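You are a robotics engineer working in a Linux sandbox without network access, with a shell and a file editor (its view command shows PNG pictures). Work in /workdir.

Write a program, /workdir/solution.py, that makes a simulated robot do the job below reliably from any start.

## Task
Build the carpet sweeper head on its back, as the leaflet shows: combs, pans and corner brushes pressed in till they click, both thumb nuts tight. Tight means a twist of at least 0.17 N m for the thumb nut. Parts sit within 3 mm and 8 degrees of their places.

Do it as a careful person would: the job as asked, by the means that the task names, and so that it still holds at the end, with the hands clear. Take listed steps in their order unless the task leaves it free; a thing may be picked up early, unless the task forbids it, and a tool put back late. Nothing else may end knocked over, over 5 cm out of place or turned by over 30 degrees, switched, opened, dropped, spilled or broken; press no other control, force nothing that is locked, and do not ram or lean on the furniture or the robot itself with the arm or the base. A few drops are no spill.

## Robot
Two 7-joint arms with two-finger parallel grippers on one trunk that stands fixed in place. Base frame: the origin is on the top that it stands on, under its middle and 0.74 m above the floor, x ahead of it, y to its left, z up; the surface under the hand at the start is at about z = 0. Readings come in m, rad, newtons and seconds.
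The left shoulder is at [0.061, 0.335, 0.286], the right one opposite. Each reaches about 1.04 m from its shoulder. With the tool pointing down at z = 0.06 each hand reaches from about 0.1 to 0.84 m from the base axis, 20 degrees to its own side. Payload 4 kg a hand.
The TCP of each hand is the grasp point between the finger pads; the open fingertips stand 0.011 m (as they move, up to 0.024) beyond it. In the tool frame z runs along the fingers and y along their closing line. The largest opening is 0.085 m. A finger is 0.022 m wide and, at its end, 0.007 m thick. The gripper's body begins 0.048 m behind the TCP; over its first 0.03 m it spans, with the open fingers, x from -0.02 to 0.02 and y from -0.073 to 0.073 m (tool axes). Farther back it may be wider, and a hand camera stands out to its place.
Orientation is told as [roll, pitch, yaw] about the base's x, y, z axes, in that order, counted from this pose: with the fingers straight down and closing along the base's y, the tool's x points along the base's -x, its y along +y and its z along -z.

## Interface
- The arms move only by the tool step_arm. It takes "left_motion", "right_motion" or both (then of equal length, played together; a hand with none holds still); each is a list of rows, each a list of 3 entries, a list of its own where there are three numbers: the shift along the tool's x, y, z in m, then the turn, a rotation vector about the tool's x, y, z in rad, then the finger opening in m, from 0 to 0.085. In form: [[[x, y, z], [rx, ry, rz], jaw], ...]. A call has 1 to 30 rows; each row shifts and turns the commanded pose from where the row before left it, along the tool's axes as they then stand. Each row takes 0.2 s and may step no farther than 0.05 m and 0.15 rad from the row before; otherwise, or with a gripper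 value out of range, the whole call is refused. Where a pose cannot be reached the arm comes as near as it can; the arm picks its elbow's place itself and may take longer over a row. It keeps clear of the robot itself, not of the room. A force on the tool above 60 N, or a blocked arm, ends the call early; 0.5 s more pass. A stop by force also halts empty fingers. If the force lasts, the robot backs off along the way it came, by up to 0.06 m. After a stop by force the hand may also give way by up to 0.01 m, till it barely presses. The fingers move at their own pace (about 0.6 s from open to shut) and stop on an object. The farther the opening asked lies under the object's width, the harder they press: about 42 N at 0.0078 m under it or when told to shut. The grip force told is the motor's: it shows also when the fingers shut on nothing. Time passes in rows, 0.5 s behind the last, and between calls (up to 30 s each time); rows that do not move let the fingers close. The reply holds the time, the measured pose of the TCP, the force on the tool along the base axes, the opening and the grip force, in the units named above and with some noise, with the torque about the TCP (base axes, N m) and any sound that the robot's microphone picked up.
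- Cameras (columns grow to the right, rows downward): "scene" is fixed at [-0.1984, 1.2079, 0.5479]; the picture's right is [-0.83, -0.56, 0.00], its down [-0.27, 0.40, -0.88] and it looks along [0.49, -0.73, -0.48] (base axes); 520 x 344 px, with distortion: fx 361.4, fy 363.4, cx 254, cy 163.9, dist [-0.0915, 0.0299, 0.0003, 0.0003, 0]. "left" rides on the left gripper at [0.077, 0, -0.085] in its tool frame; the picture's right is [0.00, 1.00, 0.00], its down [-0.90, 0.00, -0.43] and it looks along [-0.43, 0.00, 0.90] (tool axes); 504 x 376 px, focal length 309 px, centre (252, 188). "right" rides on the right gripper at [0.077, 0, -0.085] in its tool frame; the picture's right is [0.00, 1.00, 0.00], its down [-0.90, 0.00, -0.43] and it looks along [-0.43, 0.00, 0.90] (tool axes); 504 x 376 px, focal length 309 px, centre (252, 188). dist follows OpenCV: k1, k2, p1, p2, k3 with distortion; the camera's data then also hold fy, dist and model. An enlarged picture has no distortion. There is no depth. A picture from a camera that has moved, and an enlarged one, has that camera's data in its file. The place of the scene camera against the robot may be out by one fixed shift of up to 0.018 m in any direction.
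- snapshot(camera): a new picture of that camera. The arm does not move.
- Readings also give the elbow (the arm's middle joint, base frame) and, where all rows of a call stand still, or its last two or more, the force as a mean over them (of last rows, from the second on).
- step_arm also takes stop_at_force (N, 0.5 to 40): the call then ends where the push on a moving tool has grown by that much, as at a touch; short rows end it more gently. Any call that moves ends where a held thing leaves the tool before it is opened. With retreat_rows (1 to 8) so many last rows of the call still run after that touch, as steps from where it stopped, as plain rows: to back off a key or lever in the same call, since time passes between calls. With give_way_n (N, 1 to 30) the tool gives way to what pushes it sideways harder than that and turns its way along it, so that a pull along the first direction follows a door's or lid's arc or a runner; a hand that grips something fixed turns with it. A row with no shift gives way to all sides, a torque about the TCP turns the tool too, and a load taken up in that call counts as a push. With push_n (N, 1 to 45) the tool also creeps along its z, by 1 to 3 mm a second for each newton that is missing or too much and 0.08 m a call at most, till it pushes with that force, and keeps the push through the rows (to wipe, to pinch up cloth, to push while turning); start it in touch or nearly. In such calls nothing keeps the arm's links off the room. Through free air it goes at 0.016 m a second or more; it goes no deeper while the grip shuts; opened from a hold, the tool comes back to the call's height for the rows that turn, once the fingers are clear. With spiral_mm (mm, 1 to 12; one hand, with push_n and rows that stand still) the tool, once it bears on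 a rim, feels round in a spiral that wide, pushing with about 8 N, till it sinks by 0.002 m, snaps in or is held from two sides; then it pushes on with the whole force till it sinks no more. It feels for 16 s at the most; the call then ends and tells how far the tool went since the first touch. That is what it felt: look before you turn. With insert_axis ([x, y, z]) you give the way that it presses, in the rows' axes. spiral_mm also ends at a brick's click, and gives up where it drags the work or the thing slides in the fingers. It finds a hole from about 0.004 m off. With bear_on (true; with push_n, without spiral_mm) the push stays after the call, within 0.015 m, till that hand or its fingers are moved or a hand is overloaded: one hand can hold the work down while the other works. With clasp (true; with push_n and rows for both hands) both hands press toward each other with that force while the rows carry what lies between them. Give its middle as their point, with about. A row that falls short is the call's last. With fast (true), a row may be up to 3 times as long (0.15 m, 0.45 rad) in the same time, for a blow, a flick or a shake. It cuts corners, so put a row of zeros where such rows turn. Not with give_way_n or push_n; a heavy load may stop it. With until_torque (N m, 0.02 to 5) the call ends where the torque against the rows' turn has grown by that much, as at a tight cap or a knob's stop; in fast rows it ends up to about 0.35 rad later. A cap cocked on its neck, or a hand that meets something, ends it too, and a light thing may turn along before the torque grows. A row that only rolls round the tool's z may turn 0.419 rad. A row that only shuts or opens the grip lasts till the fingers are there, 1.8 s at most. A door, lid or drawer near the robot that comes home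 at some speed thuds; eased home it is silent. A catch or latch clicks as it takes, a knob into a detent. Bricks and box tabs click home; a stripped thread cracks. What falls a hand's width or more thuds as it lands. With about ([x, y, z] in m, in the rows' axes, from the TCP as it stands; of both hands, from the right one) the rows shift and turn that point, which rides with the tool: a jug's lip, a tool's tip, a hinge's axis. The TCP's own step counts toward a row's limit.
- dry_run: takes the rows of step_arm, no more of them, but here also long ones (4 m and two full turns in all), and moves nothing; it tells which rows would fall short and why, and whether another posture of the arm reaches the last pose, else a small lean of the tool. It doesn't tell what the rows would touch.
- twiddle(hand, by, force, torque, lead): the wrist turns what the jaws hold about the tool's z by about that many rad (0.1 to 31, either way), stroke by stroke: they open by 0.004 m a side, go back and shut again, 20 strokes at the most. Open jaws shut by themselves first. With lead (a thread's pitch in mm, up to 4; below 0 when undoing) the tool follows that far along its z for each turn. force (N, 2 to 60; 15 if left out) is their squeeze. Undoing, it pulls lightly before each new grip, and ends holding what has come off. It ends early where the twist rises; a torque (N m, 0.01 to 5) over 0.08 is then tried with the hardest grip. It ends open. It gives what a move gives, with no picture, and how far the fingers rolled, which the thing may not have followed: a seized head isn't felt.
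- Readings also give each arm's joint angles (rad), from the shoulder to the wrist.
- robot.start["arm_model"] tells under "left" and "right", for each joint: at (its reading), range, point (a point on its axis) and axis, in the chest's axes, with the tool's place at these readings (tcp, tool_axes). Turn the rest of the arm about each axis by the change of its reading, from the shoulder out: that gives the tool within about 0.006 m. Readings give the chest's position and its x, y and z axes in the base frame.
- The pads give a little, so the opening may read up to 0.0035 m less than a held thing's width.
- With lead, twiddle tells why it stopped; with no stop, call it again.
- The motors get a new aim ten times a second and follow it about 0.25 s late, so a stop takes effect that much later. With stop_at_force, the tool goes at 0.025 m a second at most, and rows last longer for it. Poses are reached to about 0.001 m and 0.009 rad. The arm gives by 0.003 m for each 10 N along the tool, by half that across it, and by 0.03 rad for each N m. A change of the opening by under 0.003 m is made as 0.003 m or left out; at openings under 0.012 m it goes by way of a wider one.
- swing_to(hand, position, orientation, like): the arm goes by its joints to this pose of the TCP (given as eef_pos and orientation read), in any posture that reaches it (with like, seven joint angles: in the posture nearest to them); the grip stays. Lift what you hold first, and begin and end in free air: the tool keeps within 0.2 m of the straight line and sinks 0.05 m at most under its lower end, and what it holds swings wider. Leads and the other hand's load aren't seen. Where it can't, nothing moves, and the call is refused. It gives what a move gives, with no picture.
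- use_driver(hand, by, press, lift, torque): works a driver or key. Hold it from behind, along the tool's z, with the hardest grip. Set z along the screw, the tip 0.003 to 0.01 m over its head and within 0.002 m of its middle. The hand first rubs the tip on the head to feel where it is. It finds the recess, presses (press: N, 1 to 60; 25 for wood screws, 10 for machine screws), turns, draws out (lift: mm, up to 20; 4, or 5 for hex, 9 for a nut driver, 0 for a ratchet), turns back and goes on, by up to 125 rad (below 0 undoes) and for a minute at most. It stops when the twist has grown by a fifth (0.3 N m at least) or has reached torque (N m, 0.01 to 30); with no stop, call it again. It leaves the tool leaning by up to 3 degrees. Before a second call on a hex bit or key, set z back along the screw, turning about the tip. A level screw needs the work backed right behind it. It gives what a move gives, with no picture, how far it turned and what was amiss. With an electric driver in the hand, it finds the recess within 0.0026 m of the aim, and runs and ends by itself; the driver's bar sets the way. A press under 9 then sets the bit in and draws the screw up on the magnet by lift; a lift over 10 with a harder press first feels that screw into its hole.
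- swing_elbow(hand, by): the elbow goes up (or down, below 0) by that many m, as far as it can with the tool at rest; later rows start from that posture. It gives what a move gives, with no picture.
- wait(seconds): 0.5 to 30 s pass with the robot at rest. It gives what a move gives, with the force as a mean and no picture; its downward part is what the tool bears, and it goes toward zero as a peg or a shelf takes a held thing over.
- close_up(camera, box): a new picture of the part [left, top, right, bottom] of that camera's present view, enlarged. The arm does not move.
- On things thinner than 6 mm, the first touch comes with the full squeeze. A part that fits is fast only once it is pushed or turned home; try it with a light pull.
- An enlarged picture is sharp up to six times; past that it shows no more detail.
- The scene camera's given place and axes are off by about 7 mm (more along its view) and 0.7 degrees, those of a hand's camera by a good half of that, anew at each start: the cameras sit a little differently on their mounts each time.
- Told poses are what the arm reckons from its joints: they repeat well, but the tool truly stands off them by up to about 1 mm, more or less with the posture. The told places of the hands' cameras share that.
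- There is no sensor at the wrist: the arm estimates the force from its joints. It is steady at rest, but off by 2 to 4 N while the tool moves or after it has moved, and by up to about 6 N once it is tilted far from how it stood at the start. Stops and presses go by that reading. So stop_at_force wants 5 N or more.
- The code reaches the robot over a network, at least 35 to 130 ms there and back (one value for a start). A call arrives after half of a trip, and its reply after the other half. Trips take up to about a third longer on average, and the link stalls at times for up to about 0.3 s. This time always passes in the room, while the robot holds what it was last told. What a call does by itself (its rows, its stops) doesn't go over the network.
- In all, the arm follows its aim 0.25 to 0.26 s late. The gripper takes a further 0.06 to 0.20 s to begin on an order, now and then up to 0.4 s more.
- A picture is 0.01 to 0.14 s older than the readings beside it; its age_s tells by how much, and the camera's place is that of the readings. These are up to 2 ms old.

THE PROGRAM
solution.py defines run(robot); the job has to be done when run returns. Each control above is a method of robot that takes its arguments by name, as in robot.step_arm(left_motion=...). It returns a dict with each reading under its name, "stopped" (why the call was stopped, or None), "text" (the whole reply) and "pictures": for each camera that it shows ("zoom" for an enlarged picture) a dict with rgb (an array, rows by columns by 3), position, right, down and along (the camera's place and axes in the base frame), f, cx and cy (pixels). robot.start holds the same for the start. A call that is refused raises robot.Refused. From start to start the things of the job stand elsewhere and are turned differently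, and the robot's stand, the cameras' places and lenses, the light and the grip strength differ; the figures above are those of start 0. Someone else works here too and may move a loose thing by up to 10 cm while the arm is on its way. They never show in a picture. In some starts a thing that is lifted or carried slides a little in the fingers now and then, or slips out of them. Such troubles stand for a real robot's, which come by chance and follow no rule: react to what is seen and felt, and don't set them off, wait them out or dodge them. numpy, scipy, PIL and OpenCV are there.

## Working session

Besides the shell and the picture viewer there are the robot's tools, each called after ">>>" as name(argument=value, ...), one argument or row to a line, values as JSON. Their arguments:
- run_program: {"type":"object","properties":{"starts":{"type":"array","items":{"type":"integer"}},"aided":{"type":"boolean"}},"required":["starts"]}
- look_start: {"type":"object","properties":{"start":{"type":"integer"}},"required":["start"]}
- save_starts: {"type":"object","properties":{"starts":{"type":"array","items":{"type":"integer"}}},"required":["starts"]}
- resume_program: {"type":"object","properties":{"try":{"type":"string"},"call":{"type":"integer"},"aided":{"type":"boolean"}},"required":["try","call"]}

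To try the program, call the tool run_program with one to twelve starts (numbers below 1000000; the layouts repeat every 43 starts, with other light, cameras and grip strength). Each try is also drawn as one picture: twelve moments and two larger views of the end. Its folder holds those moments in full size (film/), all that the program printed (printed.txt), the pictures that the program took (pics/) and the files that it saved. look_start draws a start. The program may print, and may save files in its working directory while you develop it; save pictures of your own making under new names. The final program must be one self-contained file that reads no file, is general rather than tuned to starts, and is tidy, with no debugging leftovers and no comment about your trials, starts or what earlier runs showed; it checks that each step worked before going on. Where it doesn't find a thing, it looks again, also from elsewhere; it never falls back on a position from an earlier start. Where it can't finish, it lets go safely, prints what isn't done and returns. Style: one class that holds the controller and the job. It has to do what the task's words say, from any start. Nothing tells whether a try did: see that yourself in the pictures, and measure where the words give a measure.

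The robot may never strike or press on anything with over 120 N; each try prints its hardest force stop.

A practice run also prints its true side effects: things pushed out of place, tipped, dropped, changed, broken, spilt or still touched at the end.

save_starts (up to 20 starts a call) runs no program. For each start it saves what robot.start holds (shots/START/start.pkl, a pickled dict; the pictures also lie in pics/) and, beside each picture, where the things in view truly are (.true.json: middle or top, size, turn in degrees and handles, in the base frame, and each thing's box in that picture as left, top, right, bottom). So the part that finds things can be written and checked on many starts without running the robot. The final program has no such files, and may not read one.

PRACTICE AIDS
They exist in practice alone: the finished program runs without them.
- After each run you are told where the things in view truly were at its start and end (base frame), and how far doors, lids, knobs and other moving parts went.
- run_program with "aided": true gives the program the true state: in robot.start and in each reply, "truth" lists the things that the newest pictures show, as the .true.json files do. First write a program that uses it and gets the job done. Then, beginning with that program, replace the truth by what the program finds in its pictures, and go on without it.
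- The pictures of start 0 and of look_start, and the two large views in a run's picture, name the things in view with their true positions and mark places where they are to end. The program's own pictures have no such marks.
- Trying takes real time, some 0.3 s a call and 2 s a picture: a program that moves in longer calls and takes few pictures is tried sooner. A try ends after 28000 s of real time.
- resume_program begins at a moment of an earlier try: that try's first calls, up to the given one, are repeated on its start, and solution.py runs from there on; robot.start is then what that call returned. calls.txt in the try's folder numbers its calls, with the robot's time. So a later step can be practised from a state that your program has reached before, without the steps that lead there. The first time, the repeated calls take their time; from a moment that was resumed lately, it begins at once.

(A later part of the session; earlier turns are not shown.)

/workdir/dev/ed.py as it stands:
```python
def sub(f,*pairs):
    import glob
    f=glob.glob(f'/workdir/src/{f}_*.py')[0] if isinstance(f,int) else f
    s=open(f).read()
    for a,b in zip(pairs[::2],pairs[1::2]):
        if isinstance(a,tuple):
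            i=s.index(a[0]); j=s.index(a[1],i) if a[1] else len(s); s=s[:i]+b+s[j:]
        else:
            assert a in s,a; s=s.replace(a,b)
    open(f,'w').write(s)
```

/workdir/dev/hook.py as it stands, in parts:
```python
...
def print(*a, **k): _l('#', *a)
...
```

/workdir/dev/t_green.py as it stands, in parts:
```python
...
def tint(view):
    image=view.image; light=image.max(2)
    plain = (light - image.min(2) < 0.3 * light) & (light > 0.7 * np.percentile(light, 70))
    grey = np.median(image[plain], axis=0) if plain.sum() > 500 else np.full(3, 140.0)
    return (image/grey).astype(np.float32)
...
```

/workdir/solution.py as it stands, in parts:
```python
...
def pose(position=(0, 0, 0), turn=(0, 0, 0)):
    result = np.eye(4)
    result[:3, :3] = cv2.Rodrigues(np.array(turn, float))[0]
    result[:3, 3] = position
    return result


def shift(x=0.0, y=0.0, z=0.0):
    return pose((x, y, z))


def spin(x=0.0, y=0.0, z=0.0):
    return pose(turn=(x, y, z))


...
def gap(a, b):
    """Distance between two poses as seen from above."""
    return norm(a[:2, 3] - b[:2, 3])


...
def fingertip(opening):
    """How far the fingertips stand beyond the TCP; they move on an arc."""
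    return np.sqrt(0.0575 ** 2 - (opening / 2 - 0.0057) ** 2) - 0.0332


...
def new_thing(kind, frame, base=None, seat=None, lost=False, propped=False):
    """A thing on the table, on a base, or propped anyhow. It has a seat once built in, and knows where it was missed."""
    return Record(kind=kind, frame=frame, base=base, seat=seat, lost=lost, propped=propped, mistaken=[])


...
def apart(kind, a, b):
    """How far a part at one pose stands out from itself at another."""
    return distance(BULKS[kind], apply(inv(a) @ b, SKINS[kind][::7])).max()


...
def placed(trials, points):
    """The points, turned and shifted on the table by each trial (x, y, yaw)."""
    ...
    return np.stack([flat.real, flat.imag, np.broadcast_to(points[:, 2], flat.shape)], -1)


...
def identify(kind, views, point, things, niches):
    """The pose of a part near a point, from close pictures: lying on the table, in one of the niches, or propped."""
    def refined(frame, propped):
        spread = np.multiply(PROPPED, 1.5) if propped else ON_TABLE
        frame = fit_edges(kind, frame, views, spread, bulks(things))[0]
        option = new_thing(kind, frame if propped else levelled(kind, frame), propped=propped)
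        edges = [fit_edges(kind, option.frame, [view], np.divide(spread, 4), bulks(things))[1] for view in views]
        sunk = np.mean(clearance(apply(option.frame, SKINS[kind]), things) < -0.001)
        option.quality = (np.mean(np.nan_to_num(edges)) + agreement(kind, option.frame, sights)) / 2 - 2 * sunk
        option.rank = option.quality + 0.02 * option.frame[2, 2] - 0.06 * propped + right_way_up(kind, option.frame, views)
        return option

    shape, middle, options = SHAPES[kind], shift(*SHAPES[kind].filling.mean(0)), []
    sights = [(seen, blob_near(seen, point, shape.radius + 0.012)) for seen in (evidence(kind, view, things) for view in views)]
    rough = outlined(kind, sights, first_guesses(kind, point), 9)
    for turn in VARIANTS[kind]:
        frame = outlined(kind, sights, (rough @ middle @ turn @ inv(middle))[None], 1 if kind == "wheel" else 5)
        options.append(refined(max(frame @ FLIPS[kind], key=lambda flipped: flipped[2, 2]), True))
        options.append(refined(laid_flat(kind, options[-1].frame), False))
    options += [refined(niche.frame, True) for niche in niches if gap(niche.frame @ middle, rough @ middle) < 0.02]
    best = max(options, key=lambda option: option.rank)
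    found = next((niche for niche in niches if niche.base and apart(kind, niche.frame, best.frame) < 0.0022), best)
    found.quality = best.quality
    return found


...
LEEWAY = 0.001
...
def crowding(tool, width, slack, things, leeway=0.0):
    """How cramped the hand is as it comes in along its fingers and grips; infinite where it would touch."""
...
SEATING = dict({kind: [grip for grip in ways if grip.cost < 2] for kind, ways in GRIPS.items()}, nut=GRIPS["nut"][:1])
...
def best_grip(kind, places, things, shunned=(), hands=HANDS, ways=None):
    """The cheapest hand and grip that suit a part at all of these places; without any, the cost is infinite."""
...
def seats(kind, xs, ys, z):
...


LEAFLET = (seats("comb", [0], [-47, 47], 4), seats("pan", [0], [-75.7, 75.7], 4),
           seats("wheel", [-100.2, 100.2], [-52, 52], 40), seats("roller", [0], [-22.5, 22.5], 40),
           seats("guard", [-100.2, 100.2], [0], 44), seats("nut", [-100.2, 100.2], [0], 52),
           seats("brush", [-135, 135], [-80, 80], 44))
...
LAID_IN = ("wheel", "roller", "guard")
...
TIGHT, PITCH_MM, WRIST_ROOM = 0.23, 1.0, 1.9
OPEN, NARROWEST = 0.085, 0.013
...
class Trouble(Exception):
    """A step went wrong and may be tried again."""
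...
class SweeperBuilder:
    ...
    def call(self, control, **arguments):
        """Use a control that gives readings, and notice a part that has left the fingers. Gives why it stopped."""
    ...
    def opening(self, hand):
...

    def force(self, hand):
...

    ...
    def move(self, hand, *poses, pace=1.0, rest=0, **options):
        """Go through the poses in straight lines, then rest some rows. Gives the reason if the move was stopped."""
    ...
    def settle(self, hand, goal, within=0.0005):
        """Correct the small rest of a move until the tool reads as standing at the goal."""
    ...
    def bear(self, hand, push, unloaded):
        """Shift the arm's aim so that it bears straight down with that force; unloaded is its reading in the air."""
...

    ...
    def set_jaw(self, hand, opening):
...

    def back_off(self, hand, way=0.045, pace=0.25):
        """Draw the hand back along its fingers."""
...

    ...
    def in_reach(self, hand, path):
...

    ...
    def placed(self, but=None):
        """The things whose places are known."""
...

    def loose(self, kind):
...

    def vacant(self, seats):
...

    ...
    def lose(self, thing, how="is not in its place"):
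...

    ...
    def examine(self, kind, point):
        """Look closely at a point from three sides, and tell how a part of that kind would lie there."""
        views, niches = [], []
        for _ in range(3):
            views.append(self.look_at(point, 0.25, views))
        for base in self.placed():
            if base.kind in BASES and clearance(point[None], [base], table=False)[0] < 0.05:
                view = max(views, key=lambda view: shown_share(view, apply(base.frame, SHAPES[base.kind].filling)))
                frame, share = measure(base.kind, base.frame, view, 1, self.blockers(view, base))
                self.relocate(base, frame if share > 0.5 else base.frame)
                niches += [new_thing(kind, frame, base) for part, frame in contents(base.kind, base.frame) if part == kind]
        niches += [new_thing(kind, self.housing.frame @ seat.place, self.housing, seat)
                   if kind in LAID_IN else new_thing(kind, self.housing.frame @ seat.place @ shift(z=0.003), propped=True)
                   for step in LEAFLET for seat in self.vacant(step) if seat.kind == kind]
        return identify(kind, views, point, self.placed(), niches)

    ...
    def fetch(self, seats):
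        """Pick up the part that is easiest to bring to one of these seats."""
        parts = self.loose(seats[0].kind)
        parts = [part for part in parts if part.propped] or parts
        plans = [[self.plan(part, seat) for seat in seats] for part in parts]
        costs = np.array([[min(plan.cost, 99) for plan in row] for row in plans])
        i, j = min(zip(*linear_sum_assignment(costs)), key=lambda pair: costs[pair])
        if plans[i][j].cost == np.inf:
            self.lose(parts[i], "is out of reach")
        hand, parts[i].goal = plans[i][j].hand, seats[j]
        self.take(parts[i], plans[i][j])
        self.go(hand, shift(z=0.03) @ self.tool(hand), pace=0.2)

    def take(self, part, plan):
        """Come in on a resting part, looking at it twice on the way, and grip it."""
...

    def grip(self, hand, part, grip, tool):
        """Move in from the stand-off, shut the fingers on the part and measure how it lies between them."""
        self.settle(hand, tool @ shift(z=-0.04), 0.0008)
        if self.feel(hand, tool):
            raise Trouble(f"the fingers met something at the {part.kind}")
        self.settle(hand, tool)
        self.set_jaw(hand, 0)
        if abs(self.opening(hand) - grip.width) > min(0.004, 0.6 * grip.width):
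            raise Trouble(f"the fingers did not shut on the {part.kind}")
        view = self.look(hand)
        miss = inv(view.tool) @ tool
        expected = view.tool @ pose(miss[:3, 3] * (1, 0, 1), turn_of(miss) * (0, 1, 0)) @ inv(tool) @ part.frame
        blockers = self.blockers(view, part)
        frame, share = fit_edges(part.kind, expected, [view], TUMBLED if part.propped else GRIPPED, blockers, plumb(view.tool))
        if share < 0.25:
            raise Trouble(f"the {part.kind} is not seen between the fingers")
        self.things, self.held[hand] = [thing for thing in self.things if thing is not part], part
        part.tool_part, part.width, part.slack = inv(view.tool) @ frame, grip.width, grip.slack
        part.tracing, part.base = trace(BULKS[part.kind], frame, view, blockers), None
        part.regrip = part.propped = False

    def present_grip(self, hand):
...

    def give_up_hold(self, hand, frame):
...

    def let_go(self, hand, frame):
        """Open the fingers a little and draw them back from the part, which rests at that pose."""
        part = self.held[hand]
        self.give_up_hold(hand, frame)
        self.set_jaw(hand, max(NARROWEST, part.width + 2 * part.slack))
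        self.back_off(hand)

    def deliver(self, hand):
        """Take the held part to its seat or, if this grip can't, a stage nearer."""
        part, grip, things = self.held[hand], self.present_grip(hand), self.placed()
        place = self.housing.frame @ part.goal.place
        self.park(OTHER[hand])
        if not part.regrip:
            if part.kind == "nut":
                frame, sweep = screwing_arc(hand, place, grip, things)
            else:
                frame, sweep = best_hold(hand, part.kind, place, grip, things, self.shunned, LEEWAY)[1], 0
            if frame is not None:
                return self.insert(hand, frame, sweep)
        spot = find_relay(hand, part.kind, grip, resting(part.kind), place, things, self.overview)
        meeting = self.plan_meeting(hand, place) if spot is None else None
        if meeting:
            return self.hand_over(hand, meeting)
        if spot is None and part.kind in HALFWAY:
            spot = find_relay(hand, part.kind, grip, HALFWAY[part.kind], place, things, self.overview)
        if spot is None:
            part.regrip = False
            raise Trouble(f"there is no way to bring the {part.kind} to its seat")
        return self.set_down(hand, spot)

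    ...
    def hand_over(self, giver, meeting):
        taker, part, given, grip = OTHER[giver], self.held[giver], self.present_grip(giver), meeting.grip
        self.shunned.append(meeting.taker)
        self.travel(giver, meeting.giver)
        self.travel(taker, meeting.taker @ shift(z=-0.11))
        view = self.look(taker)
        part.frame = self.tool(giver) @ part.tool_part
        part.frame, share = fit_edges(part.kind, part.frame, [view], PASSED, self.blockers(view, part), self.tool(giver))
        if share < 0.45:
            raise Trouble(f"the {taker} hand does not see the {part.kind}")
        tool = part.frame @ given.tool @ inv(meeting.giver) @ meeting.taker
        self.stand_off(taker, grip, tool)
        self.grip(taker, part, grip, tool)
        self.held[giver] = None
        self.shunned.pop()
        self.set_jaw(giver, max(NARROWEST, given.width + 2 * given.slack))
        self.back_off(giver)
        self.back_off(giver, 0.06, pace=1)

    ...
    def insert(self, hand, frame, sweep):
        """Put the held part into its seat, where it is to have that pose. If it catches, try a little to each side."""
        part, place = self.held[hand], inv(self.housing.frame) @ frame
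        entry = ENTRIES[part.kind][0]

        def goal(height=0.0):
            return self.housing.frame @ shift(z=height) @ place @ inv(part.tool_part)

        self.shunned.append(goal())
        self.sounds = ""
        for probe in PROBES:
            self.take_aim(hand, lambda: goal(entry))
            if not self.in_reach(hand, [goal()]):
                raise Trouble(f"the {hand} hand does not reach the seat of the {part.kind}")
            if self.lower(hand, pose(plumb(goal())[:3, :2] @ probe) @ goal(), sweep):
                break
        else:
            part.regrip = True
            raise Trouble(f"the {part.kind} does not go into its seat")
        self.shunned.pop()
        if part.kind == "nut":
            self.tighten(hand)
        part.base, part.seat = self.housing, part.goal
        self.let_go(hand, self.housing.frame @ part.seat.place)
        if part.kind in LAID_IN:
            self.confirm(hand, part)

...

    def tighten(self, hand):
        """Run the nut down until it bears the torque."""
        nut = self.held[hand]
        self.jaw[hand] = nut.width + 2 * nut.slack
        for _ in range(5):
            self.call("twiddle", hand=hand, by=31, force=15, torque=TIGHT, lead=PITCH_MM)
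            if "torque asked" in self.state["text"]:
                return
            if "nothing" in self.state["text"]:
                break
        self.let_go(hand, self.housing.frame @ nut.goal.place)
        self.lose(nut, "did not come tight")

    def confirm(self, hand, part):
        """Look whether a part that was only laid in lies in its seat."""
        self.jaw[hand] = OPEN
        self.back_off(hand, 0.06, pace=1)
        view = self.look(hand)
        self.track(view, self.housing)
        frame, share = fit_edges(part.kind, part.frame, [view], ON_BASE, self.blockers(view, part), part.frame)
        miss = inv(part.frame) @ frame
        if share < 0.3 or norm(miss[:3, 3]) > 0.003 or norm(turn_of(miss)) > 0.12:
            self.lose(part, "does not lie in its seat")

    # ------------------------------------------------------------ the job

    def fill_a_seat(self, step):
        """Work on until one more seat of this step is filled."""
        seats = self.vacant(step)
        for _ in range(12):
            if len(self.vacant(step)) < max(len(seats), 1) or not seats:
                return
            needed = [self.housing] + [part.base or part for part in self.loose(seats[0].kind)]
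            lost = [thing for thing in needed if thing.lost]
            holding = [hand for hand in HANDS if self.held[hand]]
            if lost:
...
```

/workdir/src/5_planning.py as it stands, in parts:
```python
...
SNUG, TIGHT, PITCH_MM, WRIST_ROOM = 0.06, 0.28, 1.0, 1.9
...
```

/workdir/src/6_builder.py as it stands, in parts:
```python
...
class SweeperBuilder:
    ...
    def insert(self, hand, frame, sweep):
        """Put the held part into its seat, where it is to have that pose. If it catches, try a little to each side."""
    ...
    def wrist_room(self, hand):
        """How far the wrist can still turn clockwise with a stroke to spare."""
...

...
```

```bash
cd /workdir; python3 - <<'E'
import sys; sys.path.insert(0,'dev')
from ed import sub
sub(3,'''            "greenness": 1.5 * excess_green / (cv2.dilate(excess_green, np.ones((25, 25))) + 0.06),''',
'''            "greenness": 1.5 * excess_green / (cv2.dilate(excess_green, nearby) + 0.06 * cv2.dilate(value, nearby) + 0.01),''',
'''        excess_green = np.maximum(tint[..., 1] - tint[..., [0, 2]].max(2), 0)
''','''        excess_green, nearby = np.maximum(tint[..., 1] - tint[..., [0, 2]].max(2), 0), np.ones((11, 11))
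''')
E
cat > dev/shares.py <<'E'
import sys,glob,re,collections,numpy as np
D=collections.defaultdict(list)
for r in sys.argv[1:]:
  for d in sorted(glob.glob(f'/workdir/runs/{r}_start*')):
    who=None
    for l in open(d+'/log.txt'):
        m=re.match(r'c\d+ view (\d+) (\S+)',l)
        if m: who=m[2].replace('/_lk','').split('/')[-1]; v=m[1]; continue
        m=re.match(r'   fit (\S+)( mask)? q(\S+)',l)
        if m and not m[2] and m[3]!='nan': D[who,m[1]].append((float(m[3]),d.split('start')[1]+':'+v))
for k in sorted(D,key=str):
    q=sorted(D[k]); print(k,len(q),'med',q[len(q)//2][0],'low',' '.join(f'{a}@{b}' for a,b in q[:4]))
E
python3 dev/shares.py 019
```

```text
('confirm', 'guard') 12 med 0.92 low 0.82@10:76 0.84@11:80 0.89@21:81 0.9@0:75
('confirm', 'housing') 96 med 0.88 low 0.71@21:56 0.71@21:56 0.72@21:38 0.72@21:38
('confirm', 'roller') 12 med 0.71 low 0.58@10:64 0.64@10:58 0.66@11:68 0.68@21:63
('confirm', 'wheel') 24 med 0.7 low 0.58@10:34 0.6@10:40 0.61@21:50 0.62@11:56
('grip', 'brush') 30 med 0.5 low 0.0@0:142 0.0@0:148 0.0@0:151 0.0@0:154
('grip', 'comb') 16 med 0.98 low 0.77@13:16 0.89@0:11 0.9@0:21 0.92@11:18
('grip', 'guard') 12 med 0.91 low 0.69@11:77 0.81@10:67 0.82@10:73 0.89@2:67
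('grip', 'housing') 4 med 0.84 low 0.7@13:85 0.76@13:125 0.84@0:162 0.96@21:84
('grip', 'nut') 14 med 0.97 low 0.88@0:84 0.88@11:88 0.92@21:88 0.93@10:84
('grip', 'pan') 12 med 0.67 low 0.56@10:21 0.59@10:26 0.6@11:25 0.61@2:26
('grip', 'roller') 12 med 0.62 low 0.54@21:66 0.55@10:61 0.59@21:60 0.61@0:66
('grip', 'wheel') 24 med 0.83 low 0.57@0:48 0.65@11:53 0.66@0:36 0.67@0:42
('hand_over', 'comb') 6 med 0.95 low 0.9@0:17 0.9@11:19 0.92@11:12 0.95@21:12
('look_at', 'housing') 8 med 0.87 low 0.84@0:163 0.84@0:163 0.87@13:126 0.87@21:85
('survey', '?') 12 med 0.85 low 0.74@10:4 0.76@13:8 0.84@0:4 0.84@11:8
('take', 'brush') 114 med 0.89 low 0.0@0:100 0.0@0:100 0.37@0:141 0.37@0:141
('take', 'comb') 52 med 0.93 low 0.55@2:9 0.55@2:9 0.63@2:10 0.64@2:10
('take', 'cradle') 50 med 0.93 low 0.4@13:66 0.82@2:53 0.82@2:53 0.84@0:59
('take', 'guard') 48 med 0.97 low 0.85@10:72 0.89@10:72 0.89@11:75 0.89@11:75
('take', 'housing') 16 med 0.92 low 0.78@21:83 0.81@21:83 0.89@13:123 0.89@13:124
('take', 'nut') 60 med 0.98 low 0.0@13:88 0.0@13:88 0.84@0:91 0.84@0:91
('take', 'pan') 48 med 0.83 low 0.09@21:29 0.71@10:25 0.71@10:25 0.76@11:24
('take', 'rack') 96 med 0.86 low 0.74@11:52 0.74@2:48 0.75@11:51 0.75@2:48
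('take', 'roller') 25 med 0.78 low 0.63@11:64 0.66@10:60 0.67@21:59 0.67@21:65
('take', 'wheel') 48 med 0.71 low 0.54@10:35 0.55@11:51 0.58@0:46 0.58@11:45
('take_aim', '?') 234 med 0.87 low 0.56@10:96 0.58@10:96 0.6@10:81 0.6@10:91
('take_aim', 'housing') 338 med 0.87 low 0.01@0:93 0.01@0:93 0.23@13:106 0.52@21:74
```

```bash
cd /workdir; python3 - <<'E'
import sys; sys.path.insert(0,'dev')
from ed import sub
sub(4,'''    found = next((niche for niche in niches if niche.base and apart(kind, niche.frame, best.frame) < 0.0022), best)
''','''    found = min((niche for niche in niches if niche.base and apart(kind, niche.frame, best.frame) < 0.0022),
                key=lambda niche: apart(kind, niche.frame, best.frame), default=best)
''')
sub(6,('''        niches += [new_thing(kind, self.housing.frame @ seat.place, self.housing, seat)''','''        return identify('''),
'''        for seat in self.vacant([seat for step in LEAFLET for seat in step if seat.kind == kind]):
            place = self.housing.frame @ seat.place
            if kind in LAID_IN:
                niches.append(new_thing(kind, place, self.housing, seat))
            elif kind == "nut":
                niches += [new_thing(kind, place @ shift(z=z), self.housing) for z in (0.001, 0.003, 0.005)]
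            else:
                niches.append(new_thing(kind, place @ shift(z=0.003), propped=True))
''',
('''    def let_go(self''','''    def deliver('''),
'''    def release(self, hand, grip):
        """Open the fingers a little and draw them back."""
        self.set_jaw(hand, max(NARROWEST, grip.width + 2 * grip.slack))
        self.back_off(hand)

    def let_go(self, hand, frame):
        """Leave the held part, which rests at that pose."""
        grip = self.present_grip(hand)
        self.give_up_hold(hand, frame)
        self.release(hand, grip)

''',
'''        self.set_jaw(giver, max(NARROWEST, given.width + 2 * given.slack))
        self.back_off(giver)
''','''        self.release(giver, given)
''',
'''            if not self.in_reach(hand, [goal()]):
''','''            if crowding(goal(), part.width, part.slack, self.placed(), LEEWAY) == np.inf:
                raise Trouble(f"the {part.kind} has slid too far in the fingers")
            if not self.in_reach(hand, [goal()]):
''',
'''        if part.kind == "nut":
            self.tighten(hand)
        part.base''','''        if part.kind == "nut":
            return self.tighten(hand)
        part.base''',
('''    def tighten(self''','''    def confirm('''),
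'''    def tighten(self, hand):
        """Run the nut down, and twist it tight. The fingertips keep off the guard, where they would rub."""
        nut, grip = self.held[hand], self.present_grip(hand)
        self.give_up_hold(hand, self.housing.frame @ nut.goal.place)
        nut.lost, lowest = True, nut.goal.place[2, 3] + fingertip(grip.width) + 0.001
        for _ in range(8):
            self.set_jaw(hand, grip.width + 2 * grip.slack)
            self.move(hand, shift(z=max(0, lowest + 0.003 - self.tool(hand)[2, 3])) @ self.tool(hand), rest=1)
            if self.call("twiddle", hand=hand, by=31, force=15, torque=SNUG, lead=PITCH_MM):
                tool = self.tool(hand)
                self.settle(hand, shift(z=lowest + 0.0035 - tool[2, 3]) @ tool @ spin(z=min(0, self.wrist_room(hand))), 0.0003)
                if self.twist(hand, grip) and self.tool(hand)[2, 3] > lowest:
                    nut.lost, nut.base, nut.seat = False, self.housing, nut.goal
                    return self.release(hand, grip)
        raise Trouble("the nut did not come tight")

    def twist(self, hand, grip):
        """Grip the nut and turn it under a push, so that the housing stays. Tells whether it bore the torque."""
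        self.shut(hand, grip, "nut")
        unloaded = self.force(hand)
        self.bear(hand, 10, unloaded)
        stopped = self.move(hand, self.tool(hand) @ spin(z=0.85), pace=0.2, push_n=10, until_torque=TIGHT)
        self.bear(hand, 1, unloaded)
        return "torque" in (stopped or "")

    def finish_nut(self, nut, seats):
        """Tighten a nut that sits on its stud already."""
        nut.goal = min(seats, key=lambda seat: gap(self.housing.frame @ seat.place, nut.frame))
        plan = best_grip("nut", [nut.frame], self.placed(nut), self.shunned, ways=SEATING["nut"])
        if plan.cost == np.inf:
            self.lose(nut, "is out of reach")
        self.take(nut, plan)
        self.tighten(plan.hand)

''',
'''        self.set_jaw(hand, 0)
        if abs(self.opening(hand) - grip.width) > min(0.004, 0.6 * grip.width):
            raise Trouble(f"the fingers did not shut on the {part.kind}")
''','''        self.shut(hand, grip, part.kind)
''',
'''    def grip(self, hand, part, grip, tool):''','''    def shut(self, hand, grip, kind):
        self.set_jaw(hand, 0)
        if abs(self.opening(hand) - grip.width) > min(0.004, 0.6 * grip.width):
            raise Trouble(f"the fingers did not shut on the {kind}")

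    def grip(self, hand, part, grip, tool):''',
'''        parts = self.loose(seats[0].kind)
        parts = [part for part in parts if part.propped] or parts
''','''        parts = self.loose(seats[0].kind)
        for part in parts:
            if part.base is self.housing:
                return self.finish_nut(part, seats)
        parts = [part for part in parts if part.propped] or parts
''')
E
cat dev/build.py; python3 dev/build.py dev/x_log.py; python3 -c "import ast;ast.parse(open('solution.py').read())"; grep -n "twiddle" runs/019_start10/log.txt | cut -c1-330 | head; grep -n "tighten" runs/019_start10/log.txt | cut -c1-250 | head -40
```

```text
import glob,sys
s=''.join(open(f).read().rstrip('\n')+'\n\n\n' for f in sorted(glob.glob('/workdir/src/[0-9]*.py'))).rstrip('\n')+'\n'
if 'final' not in sys.argv:
    s+=open('/workdir/dev/hook.py').read()
    for f in sys.argv[1:]: s+='\n'+open(f).read()
compile(s,'solution.py','exec'); open('/workdir/solution.py','w').write(s); print(len(s.splitlines()),'lines')
2091 lines
657:c445 t718 l insert/tighten n0 [294.7  70.6  81.3] F [1.95, -1.94, -1.48] o35.9 g0 fingers rolled: 17.977 | strokes: 6
658:c446 t789 l insert/tighten n0 [297.4  71.7  80. ] F [3.25, -1.79, 0.62] o35.2 g0 fingers rolled: 15.882 | strokes: 6
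659:c447 t823 l insert/tighten n0 [297.   71.9  79.7] F [2.02, 1.45, 0.36] o35.2 g0 fingers rolled: 3.368 | strokes: 4 | stopped: the twist at the wrist rose to the torque asked for
701:c477 t936 r insert/tighten n0 [293.1 274.   81.5] F [0.53, 1.44, -0.63] o35.2 g0 fingers rolled: 14.835 | strokes: 6
702:c478 t1005 r insert/tighten n0 [293.9 274.4  80.3] F [-0.32, 0.98, 0.52] o35.2 g0 fingers rolled: 15.708 | strokes: 6
703:c479 t1030 r insert/tighten n0 [294.3 274.3  80.2] F [0.52, 0.6, -1.04] o35.2 g0 fingers rolled: 1.833 | strokes: 3 | stopped: the twist at the wrist rose to the torque asked for
```

```bash
cd /workdir; python3 - <<'E'
import sys; sys.path.insert(0,'dev')
from ed import sub
sub(6,'''                    return self.release(hand, grip)
''','''                    self.release(hand, grip)
                    return self.confirm(hand, nut)
''','''"""Look whether a part that was only laid in lies in its seat."""''','''"""Look whether a part that gives no click lies in its seat."""''')
E
python3 dev/build.py dev/x_log.py
```

```text
2092 lines
```

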